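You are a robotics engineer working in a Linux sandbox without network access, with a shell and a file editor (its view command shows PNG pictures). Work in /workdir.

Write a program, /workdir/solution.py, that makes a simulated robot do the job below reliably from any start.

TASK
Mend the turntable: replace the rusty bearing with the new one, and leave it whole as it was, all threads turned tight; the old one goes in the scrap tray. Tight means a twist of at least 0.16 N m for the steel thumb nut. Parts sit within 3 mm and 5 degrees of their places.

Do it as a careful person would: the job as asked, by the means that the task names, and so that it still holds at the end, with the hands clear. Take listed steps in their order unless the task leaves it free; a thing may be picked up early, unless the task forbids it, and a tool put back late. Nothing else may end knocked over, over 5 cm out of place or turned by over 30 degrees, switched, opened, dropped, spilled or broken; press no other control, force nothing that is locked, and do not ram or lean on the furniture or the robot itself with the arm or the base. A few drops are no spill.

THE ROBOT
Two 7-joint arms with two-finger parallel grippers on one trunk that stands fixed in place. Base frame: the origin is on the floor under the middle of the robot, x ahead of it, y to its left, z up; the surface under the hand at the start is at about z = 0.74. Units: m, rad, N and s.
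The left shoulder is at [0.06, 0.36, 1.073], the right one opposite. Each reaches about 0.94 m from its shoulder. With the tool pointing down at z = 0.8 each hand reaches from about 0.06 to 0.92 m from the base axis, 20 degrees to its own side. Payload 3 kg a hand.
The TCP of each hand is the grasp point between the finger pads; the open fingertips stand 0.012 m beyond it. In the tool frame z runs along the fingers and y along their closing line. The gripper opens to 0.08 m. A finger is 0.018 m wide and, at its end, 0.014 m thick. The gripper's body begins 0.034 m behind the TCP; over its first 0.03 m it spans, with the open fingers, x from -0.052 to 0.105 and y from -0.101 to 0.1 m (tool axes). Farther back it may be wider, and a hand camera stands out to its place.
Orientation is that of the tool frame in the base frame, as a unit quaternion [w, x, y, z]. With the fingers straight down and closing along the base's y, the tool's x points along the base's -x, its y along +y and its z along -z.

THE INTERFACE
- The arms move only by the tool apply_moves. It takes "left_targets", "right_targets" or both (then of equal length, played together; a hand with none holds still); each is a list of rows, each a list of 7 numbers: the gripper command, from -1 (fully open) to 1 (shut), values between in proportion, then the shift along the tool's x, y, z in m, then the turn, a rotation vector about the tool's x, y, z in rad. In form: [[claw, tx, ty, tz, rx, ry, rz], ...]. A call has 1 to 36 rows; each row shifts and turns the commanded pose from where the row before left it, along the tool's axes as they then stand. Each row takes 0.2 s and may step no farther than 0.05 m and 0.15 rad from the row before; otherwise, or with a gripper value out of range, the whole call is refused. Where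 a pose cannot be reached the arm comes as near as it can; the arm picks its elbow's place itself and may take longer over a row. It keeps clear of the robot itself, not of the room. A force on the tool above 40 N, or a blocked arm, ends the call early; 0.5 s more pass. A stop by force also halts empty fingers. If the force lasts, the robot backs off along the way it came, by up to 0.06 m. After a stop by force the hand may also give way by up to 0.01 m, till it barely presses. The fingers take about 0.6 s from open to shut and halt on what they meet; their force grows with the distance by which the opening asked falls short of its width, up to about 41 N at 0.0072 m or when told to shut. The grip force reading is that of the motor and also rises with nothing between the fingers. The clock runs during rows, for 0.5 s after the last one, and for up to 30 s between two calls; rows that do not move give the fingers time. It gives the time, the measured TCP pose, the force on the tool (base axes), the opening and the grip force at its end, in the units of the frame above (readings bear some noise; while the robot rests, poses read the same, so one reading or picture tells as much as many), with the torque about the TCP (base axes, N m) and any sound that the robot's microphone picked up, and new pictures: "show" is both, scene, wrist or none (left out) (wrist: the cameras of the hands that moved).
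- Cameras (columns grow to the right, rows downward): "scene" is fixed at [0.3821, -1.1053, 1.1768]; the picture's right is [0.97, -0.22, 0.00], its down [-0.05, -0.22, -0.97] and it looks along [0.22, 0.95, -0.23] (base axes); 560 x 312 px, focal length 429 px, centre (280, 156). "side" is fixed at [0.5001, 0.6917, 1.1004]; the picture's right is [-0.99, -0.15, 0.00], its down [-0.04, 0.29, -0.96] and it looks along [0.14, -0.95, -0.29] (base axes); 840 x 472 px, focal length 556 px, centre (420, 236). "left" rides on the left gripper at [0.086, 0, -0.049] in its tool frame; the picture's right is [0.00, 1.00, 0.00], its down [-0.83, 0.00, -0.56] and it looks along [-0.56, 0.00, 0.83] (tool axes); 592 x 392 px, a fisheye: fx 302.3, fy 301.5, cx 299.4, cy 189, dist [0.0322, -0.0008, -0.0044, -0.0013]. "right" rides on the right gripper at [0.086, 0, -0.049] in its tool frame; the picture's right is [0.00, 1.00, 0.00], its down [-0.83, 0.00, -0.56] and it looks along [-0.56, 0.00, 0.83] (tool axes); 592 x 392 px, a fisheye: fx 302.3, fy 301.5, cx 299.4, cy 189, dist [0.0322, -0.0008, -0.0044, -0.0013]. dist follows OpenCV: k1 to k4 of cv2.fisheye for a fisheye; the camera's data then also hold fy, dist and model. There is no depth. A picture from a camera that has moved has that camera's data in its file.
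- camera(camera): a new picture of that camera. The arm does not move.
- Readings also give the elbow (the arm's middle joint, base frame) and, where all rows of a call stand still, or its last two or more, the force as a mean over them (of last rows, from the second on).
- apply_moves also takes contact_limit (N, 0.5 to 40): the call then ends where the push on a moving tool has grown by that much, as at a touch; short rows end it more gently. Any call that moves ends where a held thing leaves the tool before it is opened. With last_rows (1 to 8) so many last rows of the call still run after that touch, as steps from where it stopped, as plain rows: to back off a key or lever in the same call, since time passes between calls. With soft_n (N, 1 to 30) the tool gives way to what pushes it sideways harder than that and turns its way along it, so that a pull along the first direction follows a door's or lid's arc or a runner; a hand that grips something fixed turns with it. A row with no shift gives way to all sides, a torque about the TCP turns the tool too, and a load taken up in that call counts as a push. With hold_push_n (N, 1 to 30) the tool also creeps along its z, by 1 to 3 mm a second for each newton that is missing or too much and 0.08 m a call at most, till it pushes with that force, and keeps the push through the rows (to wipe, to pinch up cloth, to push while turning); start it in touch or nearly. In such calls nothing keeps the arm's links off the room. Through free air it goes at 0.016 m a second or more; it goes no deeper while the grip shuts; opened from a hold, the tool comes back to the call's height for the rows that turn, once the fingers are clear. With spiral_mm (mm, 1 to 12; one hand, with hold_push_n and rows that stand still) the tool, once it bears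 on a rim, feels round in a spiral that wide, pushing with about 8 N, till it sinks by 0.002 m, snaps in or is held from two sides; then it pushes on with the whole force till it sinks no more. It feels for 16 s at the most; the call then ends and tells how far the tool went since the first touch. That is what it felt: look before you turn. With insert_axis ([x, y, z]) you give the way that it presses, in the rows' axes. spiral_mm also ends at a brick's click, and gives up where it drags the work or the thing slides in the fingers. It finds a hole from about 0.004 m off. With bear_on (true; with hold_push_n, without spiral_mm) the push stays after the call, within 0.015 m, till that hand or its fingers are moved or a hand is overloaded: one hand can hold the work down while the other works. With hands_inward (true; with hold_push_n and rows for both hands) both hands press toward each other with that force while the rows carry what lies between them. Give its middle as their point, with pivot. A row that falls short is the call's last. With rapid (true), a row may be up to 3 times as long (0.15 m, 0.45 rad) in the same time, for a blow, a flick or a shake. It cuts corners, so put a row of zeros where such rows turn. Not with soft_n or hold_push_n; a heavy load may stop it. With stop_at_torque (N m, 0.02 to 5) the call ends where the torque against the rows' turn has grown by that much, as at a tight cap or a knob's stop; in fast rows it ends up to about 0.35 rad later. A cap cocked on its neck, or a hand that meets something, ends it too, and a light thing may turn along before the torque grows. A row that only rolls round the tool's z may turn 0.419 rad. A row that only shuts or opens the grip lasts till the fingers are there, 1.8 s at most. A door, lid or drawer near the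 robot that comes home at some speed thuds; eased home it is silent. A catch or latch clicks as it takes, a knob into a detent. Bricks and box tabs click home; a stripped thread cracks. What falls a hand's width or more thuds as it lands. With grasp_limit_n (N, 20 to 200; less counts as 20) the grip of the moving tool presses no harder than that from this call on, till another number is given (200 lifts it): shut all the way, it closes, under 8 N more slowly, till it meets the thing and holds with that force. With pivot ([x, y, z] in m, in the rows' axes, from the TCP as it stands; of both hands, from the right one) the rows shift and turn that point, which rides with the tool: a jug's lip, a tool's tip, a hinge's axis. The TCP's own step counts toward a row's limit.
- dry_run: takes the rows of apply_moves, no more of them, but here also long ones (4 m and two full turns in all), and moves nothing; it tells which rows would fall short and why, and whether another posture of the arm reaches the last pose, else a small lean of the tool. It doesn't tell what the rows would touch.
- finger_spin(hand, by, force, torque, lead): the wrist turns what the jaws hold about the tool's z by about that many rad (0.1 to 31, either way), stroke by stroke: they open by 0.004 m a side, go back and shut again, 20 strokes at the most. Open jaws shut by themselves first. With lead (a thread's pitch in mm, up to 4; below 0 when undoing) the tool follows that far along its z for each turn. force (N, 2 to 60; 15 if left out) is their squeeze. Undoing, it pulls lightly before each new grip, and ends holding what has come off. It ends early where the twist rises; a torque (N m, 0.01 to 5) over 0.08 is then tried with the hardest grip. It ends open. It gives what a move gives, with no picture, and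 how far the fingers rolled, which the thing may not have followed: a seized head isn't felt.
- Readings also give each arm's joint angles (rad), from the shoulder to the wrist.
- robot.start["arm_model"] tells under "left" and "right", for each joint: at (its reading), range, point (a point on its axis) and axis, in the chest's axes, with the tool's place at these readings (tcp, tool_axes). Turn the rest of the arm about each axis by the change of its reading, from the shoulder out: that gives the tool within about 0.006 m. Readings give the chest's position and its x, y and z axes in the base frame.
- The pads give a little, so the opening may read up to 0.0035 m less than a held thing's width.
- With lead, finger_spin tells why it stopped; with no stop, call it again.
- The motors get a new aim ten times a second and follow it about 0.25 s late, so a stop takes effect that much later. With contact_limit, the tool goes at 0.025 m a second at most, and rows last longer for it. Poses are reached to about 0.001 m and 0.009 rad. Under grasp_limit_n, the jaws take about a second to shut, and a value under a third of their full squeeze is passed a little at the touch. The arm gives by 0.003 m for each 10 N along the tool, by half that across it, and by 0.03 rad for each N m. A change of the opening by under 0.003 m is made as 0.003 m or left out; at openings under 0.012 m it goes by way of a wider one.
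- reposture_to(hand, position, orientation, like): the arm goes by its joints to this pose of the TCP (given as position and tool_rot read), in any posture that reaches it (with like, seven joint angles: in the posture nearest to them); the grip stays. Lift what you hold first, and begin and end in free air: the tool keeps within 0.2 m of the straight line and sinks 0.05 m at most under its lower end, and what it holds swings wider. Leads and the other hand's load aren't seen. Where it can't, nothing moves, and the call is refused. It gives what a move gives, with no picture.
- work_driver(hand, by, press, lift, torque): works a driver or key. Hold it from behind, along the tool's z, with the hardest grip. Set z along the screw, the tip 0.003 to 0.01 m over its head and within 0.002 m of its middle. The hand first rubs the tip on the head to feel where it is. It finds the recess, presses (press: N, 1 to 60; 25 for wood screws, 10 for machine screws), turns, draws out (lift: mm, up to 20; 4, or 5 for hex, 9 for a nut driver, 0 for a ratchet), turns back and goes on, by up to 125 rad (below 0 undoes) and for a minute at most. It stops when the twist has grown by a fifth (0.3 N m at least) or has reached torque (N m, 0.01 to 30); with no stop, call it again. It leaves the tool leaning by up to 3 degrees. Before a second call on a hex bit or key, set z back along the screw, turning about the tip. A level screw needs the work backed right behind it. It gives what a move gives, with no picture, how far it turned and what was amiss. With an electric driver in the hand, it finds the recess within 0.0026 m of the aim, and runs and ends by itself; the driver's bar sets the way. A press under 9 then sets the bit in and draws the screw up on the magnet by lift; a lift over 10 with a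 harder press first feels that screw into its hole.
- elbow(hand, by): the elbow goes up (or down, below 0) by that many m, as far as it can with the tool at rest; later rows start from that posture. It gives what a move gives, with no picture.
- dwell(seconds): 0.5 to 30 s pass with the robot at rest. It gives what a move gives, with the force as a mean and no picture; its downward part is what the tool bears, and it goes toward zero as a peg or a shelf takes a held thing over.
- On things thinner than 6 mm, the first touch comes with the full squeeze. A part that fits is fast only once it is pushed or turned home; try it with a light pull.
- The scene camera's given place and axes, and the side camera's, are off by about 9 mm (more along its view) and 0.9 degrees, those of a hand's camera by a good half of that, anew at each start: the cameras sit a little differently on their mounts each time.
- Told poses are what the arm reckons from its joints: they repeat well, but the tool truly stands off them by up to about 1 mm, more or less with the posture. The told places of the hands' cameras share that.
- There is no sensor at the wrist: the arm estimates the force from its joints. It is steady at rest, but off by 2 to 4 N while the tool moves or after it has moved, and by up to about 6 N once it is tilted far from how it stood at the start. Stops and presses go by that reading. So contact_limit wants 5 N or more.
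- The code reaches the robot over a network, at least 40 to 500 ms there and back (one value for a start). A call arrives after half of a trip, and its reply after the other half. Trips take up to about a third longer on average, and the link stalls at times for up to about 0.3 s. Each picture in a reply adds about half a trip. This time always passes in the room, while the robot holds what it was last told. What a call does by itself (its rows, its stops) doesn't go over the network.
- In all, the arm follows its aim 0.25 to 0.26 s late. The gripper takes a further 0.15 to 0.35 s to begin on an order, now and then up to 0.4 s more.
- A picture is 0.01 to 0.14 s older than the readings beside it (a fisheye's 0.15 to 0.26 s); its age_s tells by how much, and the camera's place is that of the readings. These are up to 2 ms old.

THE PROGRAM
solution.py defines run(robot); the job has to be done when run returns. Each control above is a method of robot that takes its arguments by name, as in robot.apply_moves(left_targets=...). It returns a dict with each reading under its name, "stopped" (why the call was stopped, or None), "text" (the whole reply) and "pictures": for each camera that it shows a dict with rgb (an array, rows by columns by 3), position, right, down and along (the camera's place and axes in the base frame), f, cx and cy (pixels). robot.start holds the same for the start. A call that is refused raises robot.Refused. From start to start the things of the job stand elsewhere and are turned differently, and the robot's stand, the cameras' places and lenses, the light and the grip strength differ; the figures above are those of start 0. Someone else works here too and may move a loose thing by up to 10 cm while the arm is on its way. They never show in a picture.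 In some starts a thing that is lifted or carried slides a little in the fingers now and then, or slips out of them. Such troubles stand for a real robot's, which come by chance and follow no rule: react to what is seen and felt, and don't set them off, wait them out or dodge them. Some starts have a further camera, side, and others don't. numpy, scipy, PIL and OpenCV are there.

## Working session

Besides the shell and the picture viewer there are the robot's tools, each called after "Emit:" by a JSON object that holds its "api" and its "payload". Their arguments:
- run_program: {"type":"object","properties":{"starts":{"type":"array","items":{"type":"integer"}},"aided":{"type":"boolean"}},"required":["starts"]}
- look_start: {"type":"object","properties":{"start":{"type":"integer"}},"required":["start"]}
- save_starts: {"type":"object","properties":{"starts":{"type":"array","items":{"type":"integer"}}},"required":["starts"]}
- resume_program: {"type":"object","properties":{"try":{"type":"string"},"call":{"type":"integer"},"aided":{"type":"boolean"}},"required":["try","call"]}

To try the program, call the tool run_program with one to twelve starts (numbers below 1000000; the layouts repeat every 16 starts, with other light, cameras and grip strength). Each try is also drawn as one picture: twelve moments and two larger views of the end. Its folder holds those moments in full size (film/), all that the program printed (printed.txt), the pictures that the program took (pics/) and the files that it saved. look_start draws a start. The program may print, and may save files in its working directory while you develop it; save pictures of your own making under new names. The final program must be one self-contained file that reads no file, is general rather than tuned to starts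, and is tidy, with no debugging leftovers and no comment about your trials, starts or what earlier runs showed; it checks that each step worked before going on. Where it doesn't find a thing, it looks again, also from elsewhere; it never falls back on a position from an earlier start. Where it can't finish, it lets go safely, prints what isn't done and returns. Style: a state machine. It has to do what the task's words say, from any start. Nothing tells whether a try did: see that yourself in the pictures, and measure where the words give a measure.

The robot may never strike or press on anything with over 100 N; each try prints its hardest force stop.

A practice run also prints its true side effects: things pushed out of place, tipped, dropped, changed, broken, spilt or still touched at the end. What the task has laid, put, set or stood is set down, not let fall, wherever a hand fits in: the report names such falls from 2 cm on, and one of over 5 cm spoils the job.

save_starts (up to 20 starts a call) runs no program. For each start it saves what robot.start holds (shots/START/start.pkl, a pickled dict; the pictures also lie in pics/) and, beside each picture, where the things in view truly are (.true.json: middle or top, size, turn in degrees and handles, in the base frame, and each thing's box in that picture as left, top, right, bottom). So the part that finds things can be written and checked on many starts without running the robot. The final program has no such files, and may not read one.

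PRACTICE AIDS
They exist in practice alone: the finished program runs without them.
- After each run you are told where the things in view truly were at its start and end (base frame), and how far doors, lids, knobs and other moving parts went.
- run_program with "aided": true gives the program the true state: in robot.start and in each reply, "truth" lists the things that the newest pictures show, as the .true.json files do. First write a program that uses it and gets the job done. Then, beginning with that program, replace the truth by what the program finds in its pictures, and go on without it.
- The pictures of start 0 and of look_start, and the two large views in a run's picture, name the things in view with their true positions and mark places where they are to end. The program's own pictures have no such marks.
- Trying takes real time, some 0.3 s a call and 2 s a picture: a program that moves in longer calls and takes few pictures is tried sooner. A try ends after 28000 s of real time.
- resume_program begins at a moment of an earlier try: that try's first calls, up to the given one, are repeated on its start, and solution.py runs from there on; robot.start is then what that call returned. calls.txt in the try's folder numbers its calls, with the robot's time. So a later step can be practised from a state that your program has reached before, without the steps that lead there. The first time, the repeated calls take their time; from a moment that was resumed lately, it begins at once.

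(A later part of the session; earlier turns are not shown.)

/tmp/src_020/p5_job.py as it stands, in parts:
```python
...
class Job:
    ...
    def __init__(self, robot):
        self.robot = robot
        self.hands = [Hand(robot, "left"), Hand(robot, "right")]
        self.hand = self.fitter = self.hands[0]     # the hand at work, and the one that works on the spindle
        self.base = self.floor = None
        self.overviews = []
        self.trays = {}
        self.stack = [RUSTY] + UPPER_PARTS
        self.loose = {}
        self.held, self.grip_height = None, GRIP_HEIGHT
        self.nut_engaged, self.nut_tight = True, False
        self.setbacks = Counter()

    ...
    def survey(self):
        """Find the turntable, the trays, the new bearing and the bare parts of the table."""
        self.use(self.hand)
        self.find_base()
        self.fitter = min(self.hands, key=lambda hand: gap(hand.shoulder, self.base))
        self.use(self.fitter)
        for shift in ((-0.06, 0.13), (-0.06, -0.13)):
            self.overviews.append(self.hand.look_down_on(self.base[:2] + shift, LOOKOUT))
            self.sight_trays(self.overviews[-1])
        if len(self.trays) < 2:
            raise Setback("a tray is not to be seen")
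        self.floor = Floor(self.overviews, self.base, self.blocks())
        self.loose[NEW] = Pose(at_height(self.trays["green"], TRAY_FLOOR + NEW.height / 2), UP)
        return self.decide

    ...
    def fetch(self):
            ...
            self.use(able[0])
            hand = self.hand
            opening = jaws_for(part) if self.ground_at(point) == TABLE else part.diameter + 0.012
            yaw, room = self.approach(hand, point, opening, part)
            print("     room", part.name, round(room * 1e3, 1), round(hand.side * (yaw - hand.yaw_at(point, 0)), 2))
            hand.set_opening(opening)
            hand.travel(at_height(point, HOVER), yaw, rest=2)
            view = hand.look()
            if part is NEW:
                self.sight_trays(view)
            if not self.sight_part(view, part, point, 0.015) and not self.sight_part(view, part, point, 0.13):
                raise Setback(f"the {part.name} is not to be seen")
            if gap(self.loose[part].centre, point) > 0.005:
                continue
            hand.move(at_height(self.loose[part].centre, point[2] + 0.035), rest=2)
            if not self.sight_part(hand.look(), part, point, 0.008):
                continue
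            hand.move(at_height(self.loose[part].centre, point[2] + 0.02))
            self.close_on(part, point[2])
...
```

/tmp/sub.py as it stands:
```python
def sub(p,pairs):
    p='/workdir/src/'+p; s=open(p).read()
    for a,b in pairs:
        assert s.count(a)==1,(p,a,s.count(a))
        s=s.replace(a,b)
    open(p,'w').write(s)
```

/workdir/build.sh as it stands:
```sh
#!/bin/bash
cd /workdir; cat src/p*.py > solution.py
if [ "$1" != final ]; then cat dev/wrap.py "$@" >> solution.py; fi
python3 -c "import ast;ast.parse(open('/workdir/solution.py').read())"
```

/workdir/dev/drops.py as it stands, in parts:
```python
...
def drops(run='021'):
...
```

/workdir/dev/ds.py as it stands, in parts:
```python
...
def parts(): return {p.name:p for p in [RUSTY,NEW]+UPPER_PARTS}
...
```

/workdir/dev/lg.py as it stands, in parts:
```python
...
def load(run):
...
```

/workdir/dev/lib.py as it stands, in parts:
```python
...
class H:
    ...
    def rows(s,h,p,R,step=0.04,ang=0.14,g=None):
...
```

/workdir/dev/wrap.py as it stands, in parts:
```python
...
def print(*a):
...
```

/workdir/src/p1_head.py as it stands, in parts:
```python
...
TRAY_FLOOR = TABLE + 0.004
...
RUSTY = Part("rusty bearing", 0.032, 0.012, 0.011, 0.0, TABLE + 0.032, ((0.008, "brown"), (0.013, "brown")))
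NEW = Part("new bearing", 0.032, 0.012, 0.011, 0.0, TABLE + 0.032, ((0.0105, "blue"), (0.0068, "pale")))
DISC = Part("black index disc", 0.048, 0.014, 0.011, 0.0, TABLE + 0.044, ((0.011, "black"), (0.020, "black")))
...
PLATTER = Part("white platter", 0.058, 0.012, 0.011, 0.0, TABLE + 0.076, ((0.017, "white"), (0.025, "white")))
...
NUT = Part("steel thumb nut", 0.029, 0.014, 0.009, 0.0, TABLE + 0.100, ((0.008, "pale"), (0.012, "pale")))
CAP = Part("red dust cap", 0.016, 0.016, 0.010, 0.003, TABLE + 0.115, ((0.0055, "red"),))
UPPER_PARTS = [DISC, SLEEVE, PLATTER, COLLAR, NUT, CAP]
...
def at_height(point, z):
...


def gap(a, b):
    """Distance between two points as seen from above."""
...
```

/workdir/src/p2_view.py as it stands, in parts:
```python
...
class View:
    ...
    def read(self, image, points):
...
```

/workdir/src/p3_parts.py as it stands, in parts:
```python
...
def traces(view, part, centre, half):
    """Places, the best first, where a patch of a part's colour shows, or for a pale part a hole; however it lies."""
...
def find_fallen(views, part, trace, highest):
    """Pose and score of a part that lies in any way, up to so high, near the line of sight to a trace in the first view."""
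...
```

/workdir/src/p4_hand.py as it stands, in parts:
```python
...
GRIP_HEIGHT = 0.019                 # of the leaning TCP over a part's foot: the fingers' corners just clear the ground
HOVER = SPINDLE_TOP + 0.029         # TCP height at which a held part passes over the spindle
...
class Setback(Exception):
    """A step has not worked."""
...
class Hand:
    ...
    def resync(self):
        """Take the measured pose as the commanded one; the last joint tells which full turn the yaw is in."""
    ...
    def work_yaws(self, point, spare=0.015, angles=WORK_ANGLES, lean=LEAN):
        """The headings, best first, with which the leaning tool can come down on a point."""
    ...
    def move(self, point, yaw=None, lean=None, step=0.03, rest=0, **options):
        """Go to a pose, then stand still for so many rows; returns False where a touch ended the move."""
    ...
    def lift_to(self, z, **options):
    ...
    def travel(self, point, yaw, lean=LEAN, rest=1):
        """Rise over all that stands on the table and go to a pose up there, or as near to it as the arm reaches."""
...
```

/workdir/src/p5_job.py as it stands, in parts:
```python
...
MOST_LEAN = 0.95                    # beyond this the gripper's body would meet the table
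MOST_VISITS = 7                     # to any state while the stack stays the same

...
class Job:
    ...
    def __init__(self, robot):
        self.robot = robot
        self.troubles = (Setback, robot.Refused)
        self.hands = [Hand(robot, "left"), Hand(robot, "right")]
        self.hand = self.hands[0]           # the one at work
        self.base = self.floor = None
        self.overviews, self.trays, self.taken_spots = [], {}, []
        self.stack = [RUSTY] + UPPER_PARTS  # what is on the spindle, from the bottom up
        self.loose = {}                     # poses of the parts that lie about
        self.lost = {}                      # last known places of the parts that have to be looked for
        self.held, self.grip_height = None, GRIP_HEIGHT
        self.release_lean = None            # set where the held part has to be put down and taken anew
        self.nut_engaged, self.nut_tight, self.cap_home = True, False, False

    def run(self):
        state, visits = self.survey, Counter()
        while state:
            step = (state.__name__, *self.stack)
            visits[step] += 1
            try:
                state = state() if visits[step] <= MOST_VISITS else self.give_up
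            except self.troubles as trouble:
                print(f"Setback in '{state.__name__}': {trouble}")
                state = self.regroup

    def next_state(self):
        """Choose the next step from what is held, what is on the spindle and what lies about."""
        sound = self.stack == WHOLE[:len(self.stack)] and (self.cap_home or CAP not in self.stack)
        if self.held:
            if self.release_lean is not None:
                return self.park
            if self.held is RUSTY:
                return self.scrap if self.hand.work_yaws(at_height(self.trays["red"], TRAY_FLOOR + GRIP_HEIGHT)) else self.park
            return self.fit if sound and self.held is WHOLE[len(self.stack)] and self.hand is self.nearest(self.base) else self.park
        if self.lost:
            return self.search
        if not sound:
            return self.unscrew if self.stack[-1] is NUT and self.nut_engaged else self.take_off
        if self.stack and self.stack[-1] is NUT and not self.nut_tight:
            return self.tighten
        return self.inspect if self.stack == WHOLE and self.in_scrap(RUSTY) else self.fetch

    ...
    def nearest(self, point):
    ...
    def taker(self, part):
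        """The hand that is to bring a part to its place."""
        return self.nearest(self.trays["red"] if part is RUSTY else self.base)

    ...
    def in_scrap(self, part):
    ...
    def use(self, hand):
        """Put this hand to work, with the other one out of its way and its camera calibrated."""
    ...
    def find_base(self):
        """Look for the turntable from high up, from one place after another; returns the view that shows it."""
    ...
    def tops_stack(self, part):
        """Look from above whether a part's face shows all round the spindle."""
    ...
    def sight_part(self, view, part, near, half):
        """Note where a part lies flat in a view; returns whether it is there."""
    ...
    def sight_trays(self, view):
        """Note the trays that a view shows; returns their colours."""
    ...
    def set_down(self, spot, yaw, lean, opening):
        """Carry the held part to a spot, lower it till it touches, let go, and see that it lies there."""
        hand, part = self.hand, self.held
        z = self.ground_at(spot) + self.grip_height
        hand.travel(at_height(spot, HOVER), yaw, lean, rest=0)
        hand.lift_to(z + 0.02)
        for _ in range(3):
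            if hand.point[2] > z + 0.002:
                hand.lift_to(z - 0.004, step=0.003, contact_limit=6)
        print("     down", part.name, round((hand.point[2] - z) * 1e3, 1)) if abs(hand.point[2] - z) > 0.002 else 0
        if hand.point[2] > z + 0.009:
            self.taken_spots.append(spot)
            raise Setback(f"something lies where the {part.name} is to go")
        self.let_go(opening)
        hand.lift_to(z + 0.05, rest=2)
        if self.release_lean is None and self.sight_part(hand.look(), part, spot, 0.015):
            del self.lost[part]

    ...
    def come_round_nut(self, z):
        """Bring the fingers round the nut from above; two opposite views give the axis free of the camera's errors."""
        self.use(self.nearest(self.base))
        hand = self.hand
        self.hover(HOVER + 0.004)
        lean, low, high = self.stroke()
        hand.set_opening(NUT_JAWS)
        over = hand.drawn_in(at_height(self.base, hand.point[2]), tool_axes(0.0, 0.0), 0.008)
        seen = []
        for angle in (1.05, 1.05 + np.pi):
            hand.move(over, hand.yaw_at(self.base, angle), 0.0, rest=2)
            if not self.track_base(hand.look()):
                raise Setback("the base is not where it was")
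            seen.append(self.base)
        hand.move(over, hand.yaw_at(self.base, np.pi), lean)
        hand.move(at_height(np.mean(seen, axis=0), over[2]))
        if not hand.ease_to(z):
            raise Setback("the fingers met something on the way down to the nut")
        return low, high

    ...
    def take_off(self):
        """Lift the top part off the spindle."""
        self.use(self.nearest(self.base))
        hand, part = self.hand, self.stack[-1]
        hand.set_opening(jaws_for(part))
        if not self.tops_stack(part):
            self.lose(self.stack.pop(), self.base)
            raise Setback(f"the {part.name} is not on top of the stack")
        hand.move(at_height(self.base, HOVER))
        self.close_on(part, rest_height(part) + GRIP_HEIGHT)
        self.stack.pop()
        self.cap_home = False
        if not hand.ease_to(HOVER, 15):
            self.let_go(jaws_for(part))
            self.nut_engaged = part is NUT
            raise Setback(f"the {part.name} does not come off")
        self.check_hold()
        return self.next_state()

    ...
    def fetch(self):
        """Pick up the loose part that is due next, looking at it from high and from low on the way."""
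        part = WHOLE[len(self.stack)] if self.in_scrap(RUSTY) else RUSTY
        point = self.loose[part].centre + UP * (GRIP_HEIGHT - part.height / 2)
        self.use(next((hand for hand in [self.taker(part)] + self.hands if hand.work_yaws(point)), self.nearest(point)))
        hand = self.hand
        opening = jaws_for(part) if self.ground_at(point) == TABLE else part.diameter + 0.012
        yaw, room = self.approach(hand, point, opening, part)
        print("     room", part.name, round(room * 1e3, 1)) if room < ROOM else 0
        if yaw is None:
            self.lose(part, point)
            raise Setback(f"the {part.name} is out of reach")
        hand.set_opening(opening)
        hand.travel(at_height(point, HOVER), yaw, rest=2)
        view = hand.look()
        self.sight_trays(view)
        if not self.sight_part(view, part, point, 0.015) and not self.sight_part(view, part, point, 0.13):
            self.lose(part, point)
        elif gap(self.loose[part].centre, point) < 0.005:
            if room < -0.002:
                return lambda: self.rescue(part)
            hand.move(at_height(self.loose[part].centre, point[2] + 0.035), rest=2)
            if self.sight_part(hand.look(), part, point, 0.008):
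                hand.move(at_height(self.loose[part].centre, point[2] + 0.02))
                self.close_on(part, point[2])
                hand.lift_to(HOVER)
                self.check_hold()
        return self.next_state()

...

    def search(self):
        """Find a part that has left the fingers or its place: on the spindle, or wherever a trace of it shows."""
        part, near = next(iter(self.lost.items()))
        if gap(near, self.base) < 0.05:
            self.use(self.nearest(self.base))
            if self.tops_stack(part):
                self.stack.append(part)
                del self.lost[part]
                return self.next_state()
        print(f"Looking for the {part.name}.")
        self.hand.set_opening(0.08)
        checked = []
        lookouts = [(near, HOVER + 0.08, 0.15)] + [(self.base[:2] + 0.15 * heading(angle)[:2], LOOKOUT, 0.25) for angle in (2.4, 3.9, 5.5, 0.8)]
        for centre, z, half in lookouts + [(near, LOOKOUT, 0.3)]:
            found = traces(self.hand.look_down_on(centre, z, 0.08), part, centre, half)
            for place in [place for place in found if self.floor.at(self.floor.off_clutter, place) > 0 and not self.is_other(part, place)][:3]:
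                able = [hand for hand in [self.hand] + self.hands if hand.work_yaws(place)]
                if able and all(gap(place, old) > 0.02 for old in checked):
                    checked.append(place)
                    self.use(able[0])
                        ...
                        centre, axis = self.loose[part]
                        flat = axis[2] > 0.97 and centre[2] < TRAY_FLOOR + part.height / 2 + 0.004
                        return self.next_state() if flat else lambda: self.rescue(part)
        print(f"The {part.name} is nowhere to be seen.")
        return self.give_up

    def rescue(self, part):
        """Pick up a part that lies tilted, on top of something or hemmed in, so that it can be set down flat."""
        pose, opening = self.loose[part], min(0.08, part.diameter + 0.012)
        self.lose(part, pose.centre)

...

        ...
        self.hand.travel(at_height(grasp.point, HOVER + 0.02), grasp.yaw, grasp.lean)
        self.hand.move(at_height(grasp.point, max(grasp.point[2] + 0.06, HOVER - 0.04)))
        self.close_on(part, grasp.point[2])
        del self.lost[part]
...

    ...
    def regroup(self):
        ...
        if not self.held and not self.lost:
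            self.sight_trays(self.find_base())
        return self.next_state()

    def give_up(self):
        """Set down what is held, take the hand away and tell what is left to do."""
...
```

```bash
cd /workdir && python3 - <<'E'
exec(open('/tmp/sub.py').read())
sub('p5_job.py',[
('MOST_VISITS = 7 ','MOST_VISITS = 8 '),
('self.troubles = (Setback, robot.Refused)','self.troubles = (Setback, robot.Refused)'),
('''        self.hand = self.hands[0]           # the one at work
''','''        self.hand = self.fitter = self.hands[0]     # the hand at work, and the one that works on the spindle
'''),
('''        self.stack = [RUSTY] + UPPER_PARTS  # what is on the spindle, from the bottom up
        self.loose = {}                     # poses of the parts that lie about
        self.lost = {}                      # last known places of the parts that have to be looked for
        self.held, self.grip_height = None, GRIP_HEIGHT
        self.release_lean = None            # set where the held part has to be put down and taken anew
''','''        self.stack = [RUSTY] + UPPER_PARTS          # what is on the spindle, from the bottom up
        self.loose = {}                             # poses of the parts that lie about
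        self.lost = {}                              # last known places of the parts that have to be looked for
        self.awkward = None                         # a loose part that can't be taken in the usual way
        self.held, self.grip_height = None, GRIP_HEIGHT
        self.release_lean = None                    # set where the held part has to be put down and taken anew
'''),
('step = (state.__name__, *self.stack)','step = (state.__name__, self.in_scrap(RUSTY), *self.stack)'),
('and self.hand is self.nearest(self.base) else self.park','and self.hand is self.fitter else self.park'),
('''        if self.lost:
            return self.search
''','''        if self.awkward:
            return self.rescue
        if self.lost:
            return self.check_stack if gap(next(iter(self.lost.values())), self.base) < 0.05 else self.search
'''),
('''return self.nearest(self.trays["red"] if part is RUSTY else self.base)''','''return self.nearest(self.trays["red"]) if part is RUSTY else self.fitter'''),
('''        self.use(self.nearest(self.base))
        hand = self.hand
        self.hover''','''        self.use(self.fitter)
        hand = self.hand
        self.hover'''),
('''        self.use(self.nearest(self.base))
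        for looked''','''        self.fitter = self.nearest(self.base)
        self.use(self.fitter)
        for looked'''),
('''        self.use(self.nearest(self.base))
        hand, part = self.hand, self.stack[-1]''','''        self.use(self.fitter)
        hand, part = self.hand, self.stack[-1]'''),
('self.nut_engaged = part is NUT','self.nut_engaged |= part is NUT'),
('''        hand.travel(at_height(spot, HOVER), yaw, lean, rest=0)
        hand.lift_to(z + 0.02)
''','''        hand.travel(at_height(spot, max(hand.point[2], HOVER)), yaw, lean, rest=0)
        hand.move(at_height(spot, z + 0.02))
'''),
('''        self.sight_trays(view)
        if not self.sight_part(view, part, point, 0.015) and''','''        if part is NEW:
            self.sight_trays(view)
        if not self.sight_part(view, part, point, 0.015) and'''),
('''            if room < -0.002:
                return lambda: self.rescue(part)
''','''            if room < -0.002:
                self.awkward = part
                return self.rescue
'''),
('''    def search(self):
        """Find a part that has left the fingers or its place: on the spindle, or wherever a trace of it shows."""
        part, near = next(iter(self.lost.items()))
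        if gap(near, self.base) < 0.05:
            self.use(self.nearest(self.base))
            if self.tops_stack(part):
                self.stack.append(part)
                del self.lost[part]
                return self.next_state()
''','''    def check_stack(self):
        """See whether the part that left the fingers over the turntable is on the spindle."""
        part = next(iter(self.lost))
        self.use(self.fitter)
        if not self.tops_stack(part):
            return self.search
        self.stack.append(part)
        del self.lost[part]
        return self.next_state()

    def search(self):
        """Find a part that has fallen or been moved: look from high up, then closely wherever a trace of it shows."""
        part, near = next(iter(self.lost.items()))
'''),
('''                        flat = axis[2] > 0.97 and centre[2] < TRAY_FLOOR + part.height / 2 + 0.004
                        return self.next_state() if flat else lambda: self.rescue(part)
''','''                        if axis[2] < 0.97 or centre[2] > TRAY_FLOOR + part.height / 2 + 0.004:
                            self.awkward = part
                        return self.next_state()
'''),
('''    def rescue(self, part):''','''    def rescue(self):'''),
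('''        pose, opening = self.loose[part], min(0.08, part.diameter + 0.012)
''','''        part, self.awkward = self.awkward, None
        pose, opening = self.loose[part], min(0.08, part.diameter + 0.012)
'''),
('''        self.hand.move(at_height(grasp.point, max(grasp.point[2] + 0.06, HOVER - 0.04)))
''','''        self.hand.move(at_height(grasp.point, HOVER))
'''),
('''            self.sight_trays(self.find_base())
''','''            self.sight_trays(self.find_base())
            if not self.fitter.work_yaws(at_height(self.base, RUSTY.seat + GRIP_HEIGHT)):
                self.fitter = self.nearest(self.base)
'''),
])
E
grep -h sits runs/020*/notes.txt | awk '{print $NF}' | sort | uniq -c
cat > dev/e12.py <<'E'

def PREPARE(job):
    rng=np.random.default_rng(int(abs(job.hands[0].point.sum())*1e6)%100000+SEED)
    count=Counter(); plan={}
    def wrap(hand):
        plain=hand.play
        def play(rows,**options):
            moving=len(rows)>2 and np.abs(np.array(rows)[:,1:4]).sum()>0.03 and 'hold_push_n' not in options
            part=job.held
            if part is not None and moving and job.release_lean is None and count[part]<1 and count['all']<MAXDROPS and rng.random()<CHANCE.get(part.name,CHANCE['else']):
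                k=rng.integers(2,len(rows)+1); rows=[list(r) for r in rows[:k]]
                for r in rows[-3:]: r[0]=1-(part.diameter+0.004)/0.04
                plain(rows,**options); plain([[1-(part.diameter+0.004)/0.04,0,0,0,0,0,0]]); plain([[1,0,0,0,0,0,0]]); hand.resync()
                count[part]+=1; count['all']+=1
                raise Setback('induced drop of %s at %s'%(part.name,hand.point.round(3)))
            return plain(rows,**options)
        hand.play=play
    for hand in job.hands: wrap(hand)
    plain=job.sight_fallen
    def sight_fallen(part,point):
        r=plain(part,point); t=REC.truth[part.name]; print('        truly',t['centre'],t['tilt']); return r
    job.sight_fallen=sight_fallen
SEED=0; MAXDROPS=4; CHANCE={'red dust cap':0.35,'brass sleeve':0.2,'else':0.07}
E
./build.sh dev/e12.py
cat > /tmp/d.py <<'E'
exec(open('/workdir/dev/drops.py').read())
D=pickle.load(open('/tmp/drops.pkl','rb')); P=parts()
for k in range(0,len(D),5):
    d=D[k]; c=np.array(d['truth']['centre']); V=[sv(g,d['job']['mount'][g['cam']]) for g in d['shots']]
    out=[]
    for part in (CAP,NUT,DISC,RUSTY,NEW,PLATTER):
        t=d['all'].get(part.name)
        for tr in [x for x in traces(V[4],part,c,0.08) if gap(x,t['centre'])>0.03][:1]:
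            pose,sc=find_fallen(V[:1:-1],part,tr,0.772)
            near=min([u for u in d['all'].values() if 'centre' in u],key=lambda u:gap(u['centre'],pose.centre))
            out.append('%s %.2f (%s %.0f)'%(part.name.split()[0],sc,near['name'].split()[-1],1e3*gap(near['centre'],pose.centre)))
    print(k,out)
E
python3 /tmp/d.py
```

```text
      1 0.91
      1 0.94
      1 0.96
      1 0.97
      2 0.98
      1 0.99
    151 1.0
0 ['steel 0.25 (disc 28)', 'rusty 0.31 (sleeve 2)', 'white 0.22 (collar 11)']
5 ['steel 0.27 (disc 22)', 'rusty 0.16 (cap 74)', 'white 0.22 (disc 40)']
10 ['steel 0.36 (sleeve 59)', 'new 0.67 (collar 3)', 'white 0.18 (nut 13)']
15 ['steel 0.25 (collar 91)', 'black 0.18 (collar 101)', 'rusty 0.17 (collar 53)', 'new 0.71 (collar 0)']
20 ['steel 0.27 (platter 3)', 'rusty 0.22 (sleeve 6)', 'white 0.20 (platter 35)']
25 ['steel 0.25 (platter 19)', 'black 0.19 (nut 6)', 'rusty 0.34 (sleeve 4)', 'white 0.23 (platter 26)']
30 ['steel 0.35 (cap 50)', 'black 0.25 (base 41)', 'white 0.17 (cap 17)']
35 ['steel 0.24 (platter 17)', 'black 0.15 (base 6)', 'white 0.22 (tray 80)']
40 ['steel 0.33 (bearing 12)', 'black 0.16 (cap 15)', 'rusty 0.17 (cap 64)', 'white 0.39 (bearing 27)']
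45 ['steel 0.36 (nut 59)', 'black 0.20 (nut 22)', 'new 0.24 (disc 14)', 'white 0.23 (nut 68)']
50 ['steel 0.35 (platter 1)', 'new 0.64 (collar 3)', 'white 0.18 (nut 6)']
55 ['steel 0.34 (platter 10)', 'white 0.26 (nut 15)']
```

```bash
cd /workdir && wc -l src/*.py dev/wrap.py dev/e12.py && cat build.sh && cat src/p1_head.py src/p2_view.py
```

```text
   62 src/p1_head.py
  234 src/p2_view.py
  176 src/p3_parts.py
  253 src/p4_hand.py
  644 src/p5_job.py
   43 dev/wrap.py
   23 dev/e12.py
 1435 total
#!/bin/bash
cd /workdir; cat src/p*.py > solution.py
if [ "$1" != final ]; then cat dev/wrap.py "$@" >> solution.py; fi
python3 -c "import ast;ast.parse(open('/workdir/solution.py').read())"
"""Mend the turntable: strip the spindle, scrap the rusty bearing, fit the new one and rebuild the stack.

Parts are handled with the tool leaning by 45 degrees, camera uppermost: the spindle then passes
between palm and camera, and the camera looks straight down on whatever is between the fingers.
Only the nut is turned with the tool upright.
"""
from collections import Counter, namedtuple
from contextlib import suppress
from itertools import product

import cv2
import numpy as np
from scipy.optimize import least_squares
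from scipy.spatial.transform import Rotation

UP = np.array([0.0, 0.0, 1.0])

# Sizes and heights of the things of the job, in m.
TABLE = 0.740
BASE_SIZE = np.array([0.120, 0.090])
BASE_TOP = TABLE + 0.030
SPINDLE_TOP = TABLE + 0.123
TRAY_WIDTH = 0.095
TRAY_FLOOR = TABLE + 0.004
TRAY_RIM = TABLE + 0.016
THREAD_PITCH = 0.00125
THREAD_TURNS = 6

# A part with a bevel is closed on top. The rings are radii on the upper face, each with its colour.
Part = namedtuple("Part", "name diameter height bore bevel seat rings")
RUSTY = Part("rusty bearing", 0.032, 0.012, 0.011, 0.0, TABLE + 0.032, ((0.008, "brown"), (0.013, "brown")))
NEW = Part("new bearing", 0.032, 0.012, 0.011, 0.0, TABLE + 0.032, ((0.0105, "blue"), (0.0068, "pale")))
DISC = Part("black index disc", 0.048, 0.014, 0.011, 0.0, TABLE + 0.044, ((0.011, "black"), (0.020, "black")))
SLEEVE = Part("brass sleeve", 0.022, 0.018, 0.011, 0.0, TABLE + 0.058, ((0.0083, "brass"),))
PLATTER = Part("white platter", 0.058, 0.012, 0.011, 0.0, TABLE + 0.076, ((0.017, "white"), (0.025, "white")))
COLLAR = Part("blue collar", 0.028, 0.011, 0.011, 0.0, TABLE + 0.088, ((0.008, "blue"), (0.012, "blue")))
NUT = Part("steel thumb nut", 0.029, 0.014, 0.009, 0.0, TABLE + 0.100, ((0.008, "pale"), (0.012, "pale")))
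CAP = Part("red dust cap", 0.016, 0.016, 0.010, 0.003, TABLE + 0.115, ((0.0055, "red"),))
UPPER_PARTS = [DISC, SLEEVE, PLATTER, COLLAR, NUT, CAP]


def heading(angle):
    """Level unit vectors at the given angles."""
    return np.stack([np.cos(angle), np.sin(angle), np.zeros_like(angle, dtype=float)], axis=-1)


def at_height(point, z):
    return np.array([point[0], point[1], z])


def gap(a, b):
    """Distance between two points as seen from above."""
    return float(np.hypot(a[0] - b[0], a[1] - b[1]))


def ramp(value, low, high):
    """0 at low, 1 at high, linear in between."""
    return np.clip((value - low) / (high - low), 0.0, 1.0)


def box_corners(xs, ys, zs):
    return np.array([[x, y, z] for x in xs for y in ys for z in zs])


# ---------------------------------------------------------------------------------------------- pictures

class View:
    """A picture of a hand's fisheye camera, with the geometry that maps the room into it."""

    def __init__(self, picture, tcp, tool_axes, opening, mount):
        self.told_origin = np.array(picture["position"])
        self.told_axes = np.array([picture["right"], picture["down"], picture["along"]]).T
        self.focal = np.array([picture["f"], picture["fy"]])
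        self.middle = np.array([picture["cx"], picture["cy"]])
        self.distortion = np.r_[np.array(picture["dist"])[::-1], 1.0]
        self.remount(mount)
        rgb = picture["rgb"].astype(np.float32)
        dimmest = rgb.min(axis=2)
        white = np.median(rgb[dimmest >= np.percentile(dimmest, 65)], axis=0)
        self.rgb = cv2.GaussianBlur(rgb / np.maximum(white, 1), (0, 0), 0.7)
        self.visible = np.zeros(dimmest.shape, np.float32)
        self.visible[3:-3, 3:-3] = 1
        for side in (-1, 1):
            pad = box_corners((-0.010, 0.010), side * (opening / 2 + np.array([0.001, 0.016])), (-0.012, 0.013))
            shank = box_corners((-0.012, 0.012), side * (opening / 2 + np.array([0.006, 0.034])), (-0.036, -0.008))
            for corners in (pad, shank):
                self.cover(self.visible, tcp + corners @ tool_axes.T)

    def remount(self, mount):
        """Correct the told place of the camera by a shift and a turn in its own axes."""
        self.origin = self.told_origin + self.told_axes @ mount[:3]
        self.axes = self.told_axes @ Rotation.from_rotvec(mount[3:]).as_matrix()

    def project(self, points):
        local = (points - self.origin) @ self.axes
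        across = np.maximum(np.hypot(local[..., 0], local[..., 1]), 1e-9)
        angle = np.minimum(np.arctan2(across, local[..., 2]), 1.5)
        scale = angle * np.polyval(self.distortion, angle ** 2) / across
        return self.middle + self.focal * local[..., :2] * scale[..., None]

    def cover(self, mask, points):
        """Clear the part of a mask that a convex body with these corners hides."""
        hull = cv2.convexHull(np.round(self.project(points)).astype(np.int32))
        cv2.fillConvexPoly(mask, hull, 0)
        cv2.polylines(mask, [hull], True, 0, 5)

    @staticmethod
    def sample(image, pixels):
        """Values of an image at an array of pixel positions; 0 outside of it."""
        flat = pixels.reshape(-1, 2).astype(np.float32)
        grid = np.resize(flat, (len(flat) // 1024 + 1, 1024, 2))
        values = cv2.remap(image, grid, None, cv2.INTER_LINEAR).reshape(-1, *image.shape[2:])
        return values[:len(flat)].reshape(pixels.shape[:-1] + image.shape[2:])

    def read(self, image, points):
        return self.sample(image, self.project(points))

    def likeness(self, colour):
        """How well each pixel fits a named colour, from 0 to 1."""
        light = self.rgb.max(axis=2)
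        red, green, blue = np.moveaxis(self.rgb, 2, 0) / (light + 0.05)
        grey = ramp(np.ptp(self.rgb, axis=2) / (light + 0.05), 0.22, 0.13)
        tests = {
            "red": lambda: ramp(red - np.maximum(green, blue), 0.38, 0.50),
            "green": lambda: ramp(green - np.maximum(red, blue), 0.12, 0.25),
            "blue": lambda: ramp(blue - np.maximum(red, green), 0.15, 0.28),
            "brown": lambda: ramp(red - green, 0.05, 0.14) * ramp(red - green, 0.52, 0.42) * ramp(green - blue, -0.03, 0.02),
            "brass": lambda: ramp(green - blue, 0.25, 0.38) * ramp(red - green, 0.02, 0.10),
            "tan": lambda: ramp(green - blue, 0.08, 0.14) * ramp(red - green, 0.22, 0.16) * ramp(red - green, 0.0, 0.04),
            "slate": lambda: ramp(light, 0.82, 0.70) * ramp(blue - red, 0.42, 0.32) * ramp(np.maximum(red, green) - blue, 0.12, 0.05),
            "black": lambda: grey * ramp(light, 0.55, 0.42),
            "pale": lambda: ramp(np.ptp(self.rgb, axis=2) / (light + 0.05), 0.45, 0.30) * ramp(light, 0.28, 0.40),
            "white": lambda: grey * ramp(light, 0.55, 0.70),
        }
        return (tests[colour]() * self.visible).astype(np.float32)

    def edges(self, points, along, outward, reach, visible, rising=False):
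        """Look for the edge nearest to each point of an outline, up to reach pixels to either side.

        Returns the edges' pixels, their normals in the picture and their weights.
        With rising, only edges that get brighter outward count.
        """
        pixels = self.project(points)
        normals = (self.project(points + 1e-4 * along) - pixels)[:, ::-1] * [1, -1]
        normals /= np.linalg.norm(normals, axis=1)[:, None] + 1e-12
        normals[np.sum(normals * (self.project(points + 1e-4 * outward) - pixels), axis=1) < 0] *= -1
        steps = np.arange(-reach - 1, reach + 1.01, 0.5)
        lines = pixels[:, None] + steps[:, None] * normals[:, None]
        profile = self.sample(self.rgb, lines)
        slope = profile[:, 2:] - profile[:, :-2]
        strength = np.maximum(slope.mean(axis=2), 0) if rising else np.sqrt((slope ** 2).mean(axis=2))
        best = 1 + np.argmax((strength * (1 - 0.5 * (steps[1:-1] / (reach + 1)) ** 2))[:, 1:-1], axis=1)
        before, peak, after = (strength[np.arange(len(best)), best + k] for k in (-1, 0, 1))
        offset = steps[best + 1] + np.clip(0.25 * (after - before) / (2 * peak - before - after + 1e-6), -0.5, 0.5)
        weights = ramp(peak, 0.01, 0.05) * (peak >= np.maximum(before, after)) * (self.sample(visible, lines).min(axis=1) > 0.9)
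        return pixels + offset[:, None] * normals, normals, weights


def level_grid(centre, half, step, z):
    """A square grid of points on a level plane, indexed by x, then y."""
    span = np.arange(-round(half / step), round(half / step) + 1) * step
    x, y = np.meshgrid(centre[0] + span, centre[1] + span, indexing="ij")
    return np.stack([x, y, np.full_like(x, z)], axis=-1)


def peaks(score, grid, least, apart):
    """The points of a grid where a score is highest for so many cells around, the best first."""
    chosen = (score >= cv2.dilate(score, np.ones((2 * apart + 1,) * 2))) & (score > least)
    return grid[chosen][np.argsort(-score[chosen])]


def grain(image, visible, scale=1.0):
    """Cosine and sine of twice the direction in which an image changes, fading where it hardly does."""
    first, second = np.gradient(image, axis=(0, 1))
    power = (first ** 2 + second ** 2).mean(axis=2) + (0.012 * scale) ** 2
    weight = cv2.erode(visible, np.ones((3, 3))) / power
    return np.dstack([(first ** 2 - second ** 2).mean(axis=2) * weight, (2 * first * second).mean(axis=2) * weight]).astype(np.float32)


def misfit(view, points, edges):
    """Weighted distances, in pixels, from outline points to the edges that were found for them."""
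    pixels, normals, weights = edges
    return weights * np.sum((view.project(points) - pixels) * normals, axis=1)


def best_rectangle(fits, grid, size, margin, corner_marks=None, marks_at=None):
    """Pose (x, y, yaw) and score of the rectangle that best holds a patch in a map of fitting colour."""
    step = grid[1, 0, 0] - grid[0, 0, 0]
    offsets = level_grid((0, 0), np.hypot(*size) / 2 + 2 * margin, step, 0)
    best = (None, -np.inf)
    for yaw in np.arange(0, np.pi, np.pi / 36):
        local = np.abs(offsets @ heading(np.array([yaw, yaw + np.pi / 2])).T)
        beyond = (local - size / 2).max(axis=2)
        inside, around = beyond < 0, (beyond > margin / 2) & (beyond < 1.5 * margin)
        score = cv2.filter2D(fits, -1, (inside / inside.sum() - around / around.sum()).astype(np.float32))
        if corner_marks is not None:
            near = np.linalg.norm(local - marks_at, axis=2) < 1.5 * step
            score += cv2.filter2D(corner_marks, -1, (near / near.sum()).astype(np.float32))
        index = np.unravel_index(score.argmax(), score.shape)
        if score[index] > best[1]:
            best = (np.r_[grid[index][:2], yaw], float(score[index]))
    return best


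# ---------------------------------------------------------------------------------------------- the base

SCREWS = box_corners((-0.049, 0.049), (-0.0338, 0.0338), (BASE_TOP + 0.001,))


def placed(points, pose):
    """Points given in the base's own axes, with the base at the pose (x, y, yaw)."""
    return Rotation.from_rotvec(UP * pose[2]).apply(points) + at_height(pose, 0)


def spot_base(view, centre, half):
    """Rough pose and score of the base: a dark rectangle with a bright screw in each corner."""
    grid = level_grid(centre, half + 0.1, 0.002, BASE_TOP)
    slate = view.read(view.likeness("slate"), grid)
    light = view.read(view.rgb.mean(axis=2), grid)
    ring = (np.abs(np.linalg.norm(level_grid((0, 0), 0.008, 0.002, 0), axis=2) - 0.006) < 0.001).astype(np.uint8)
    surround = cv2.dilate(light, ring)
    dots = ramp(light / (surround + 0.02), 1.03, 1.25) * (surround < 0.75)
    return best_rectangle(slate, grid, BASE_SIZE, 0.012, cv2.dilate(dots, np.ones((5, 5))), SCREWS[-1, :2])


def find_screw(view, point, visible):
    """Middle of the bright screw head near a point, or None where it is hidden."""
    offsets = level_grid((0, 0), 0.007, 0.00035, 0)
    radius = np.linalg.norm(offsets, axis=2)
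    ring, disc = (radius > 0.005) & (radius < 0.0065), radius < 0.0046
    for _ in range(5):
        light = view.read(view.rgb, point + offsets).mean(axis=2)
        ground = np.median(light[ring]) + 0.02
        head = ramp(light / ground, 1.1, 1.5) * disc
        if head.sum() < 20:
            return None
        point = point + np.tensordot(head, offsets, 2) / head.sum()
    bare = ground < 0.7 and np.percentile(light[ring], 95) < 1.35 * ground
    return point if bare and view.read(visible, point + offsets[disc]).min() > 0.9 else None


class BaseSighting:
    """The screws and the upper edges of the base, as measured in one view around a supposed pose."""

    def __init__(self, view, pose, hiding=()):
        self.view = view
        visible = view.visible.copy()
        for body in hiding:
            view.cover(visible, body)
        seen = [find_screw(view, screw, visible) for screw in placed(SCREWS, pose)]
        self.screws = SCREWS[[point is not None for point in seen]]
        self.screw_pixels = view.project(np.array([point for point in seen if point is not None]).reshape(-1, 3))
        outward = heading(np.repeat(np.arange(4) * np.pi / 2, 16))
        along = np.cross(UP, outward) * np.tile(np.linspace(-0.42, 0.42, 16), 4)[:, None]
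        self.rim = (outward / 2 + along) * np.r_[BASE_SIZE + 0.0002, 0] + UP * BASE_TOP
        rim, outward = placed(self.rim, pose), placed(outward, (0, 0, pose[2]))
        pixels, normals, weights = view.edges(rim, np.cross(UP, outward), outward, 3, visible, rising=True)
        self.edges = pixels, normals, weights * (np.sum((rim - view.origin) * outward, axis=1) > 0.002)

    def errors(self, pose, edge_weight):
        """Misfits in pixels, were the base at this pose."""
        return np.r_[(self.view.project(placed(self.screws, pose)) - self.screw_pixels).ravel(),
                     edge_weight * misfit(self.view, placed(self.rim, pose), self.edges)]

    def support(self, pose):
        """Number of screws, plus that of whole sides' worth of edge points, that agree with this pose."""
        errors = np.abs(self.errors(pose, 1.0))
        screws, edges = errors[:2 * len(self.screws)].reshape(-1, 2), errors[2 * len(self.screws):]
        return float(np.sum(screws.max(axis=1) < 2.5) + np.sum((edges < 1.5) & (self.edges[2] > 0.9)) / 16)


def fit_base(view, pose, hiding=()):
    """Refine the base's pose in a view; returns it with its support."""
    for edge_weight in (0.05, 0.4, 0.4):
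        start, sighting = pose, BaseSighting(view, pose, hiding)
        pose = least_squares(lambda new: np.r_[sighting.errors(new, edge_weight), (new - start) * [50, 50, 5]],
                             start, loss="soft_l1", f_scale=0.3, x_scale=[1e-3, 1e-3, 1e-2]).x
    return pose, sighting.support(pose)


def fit_mount(views, poses):
    """The camera's true mounting and the base's pose that best explain several views of the base."""
    spread = np.array([0.005] * 3 + [0.010] * 3)

    def errors(unknowns):
        for view in views:
            view.remount(unknowns[:6])
        return np.concatenate([0.3 * unknowns[:6] / spread] + [each.errors(unknowns[6:], edge_weight) for each in sightings])

    unknowns = np.r_[np.zeros(6), poses[0]]
    for edge_weight in (0.05, 0.2, 0.4):
        sightings = [BaseSighting(view, pose) for view, pose in zip(views, poses)]
        unknowns = least_squares(errors, unknowns, loss="soft_l1", f_scale=0.3, x_scale=np.r_[spread, 1e-3, 1e-3, 1e-2]).x
        poses = [unknowns[6:]] * len(views)
        errors(unknowns)
    return unknowns[:6], unknowns[6:], min(each.support(unknowns[6:]) for each in sightings)
```

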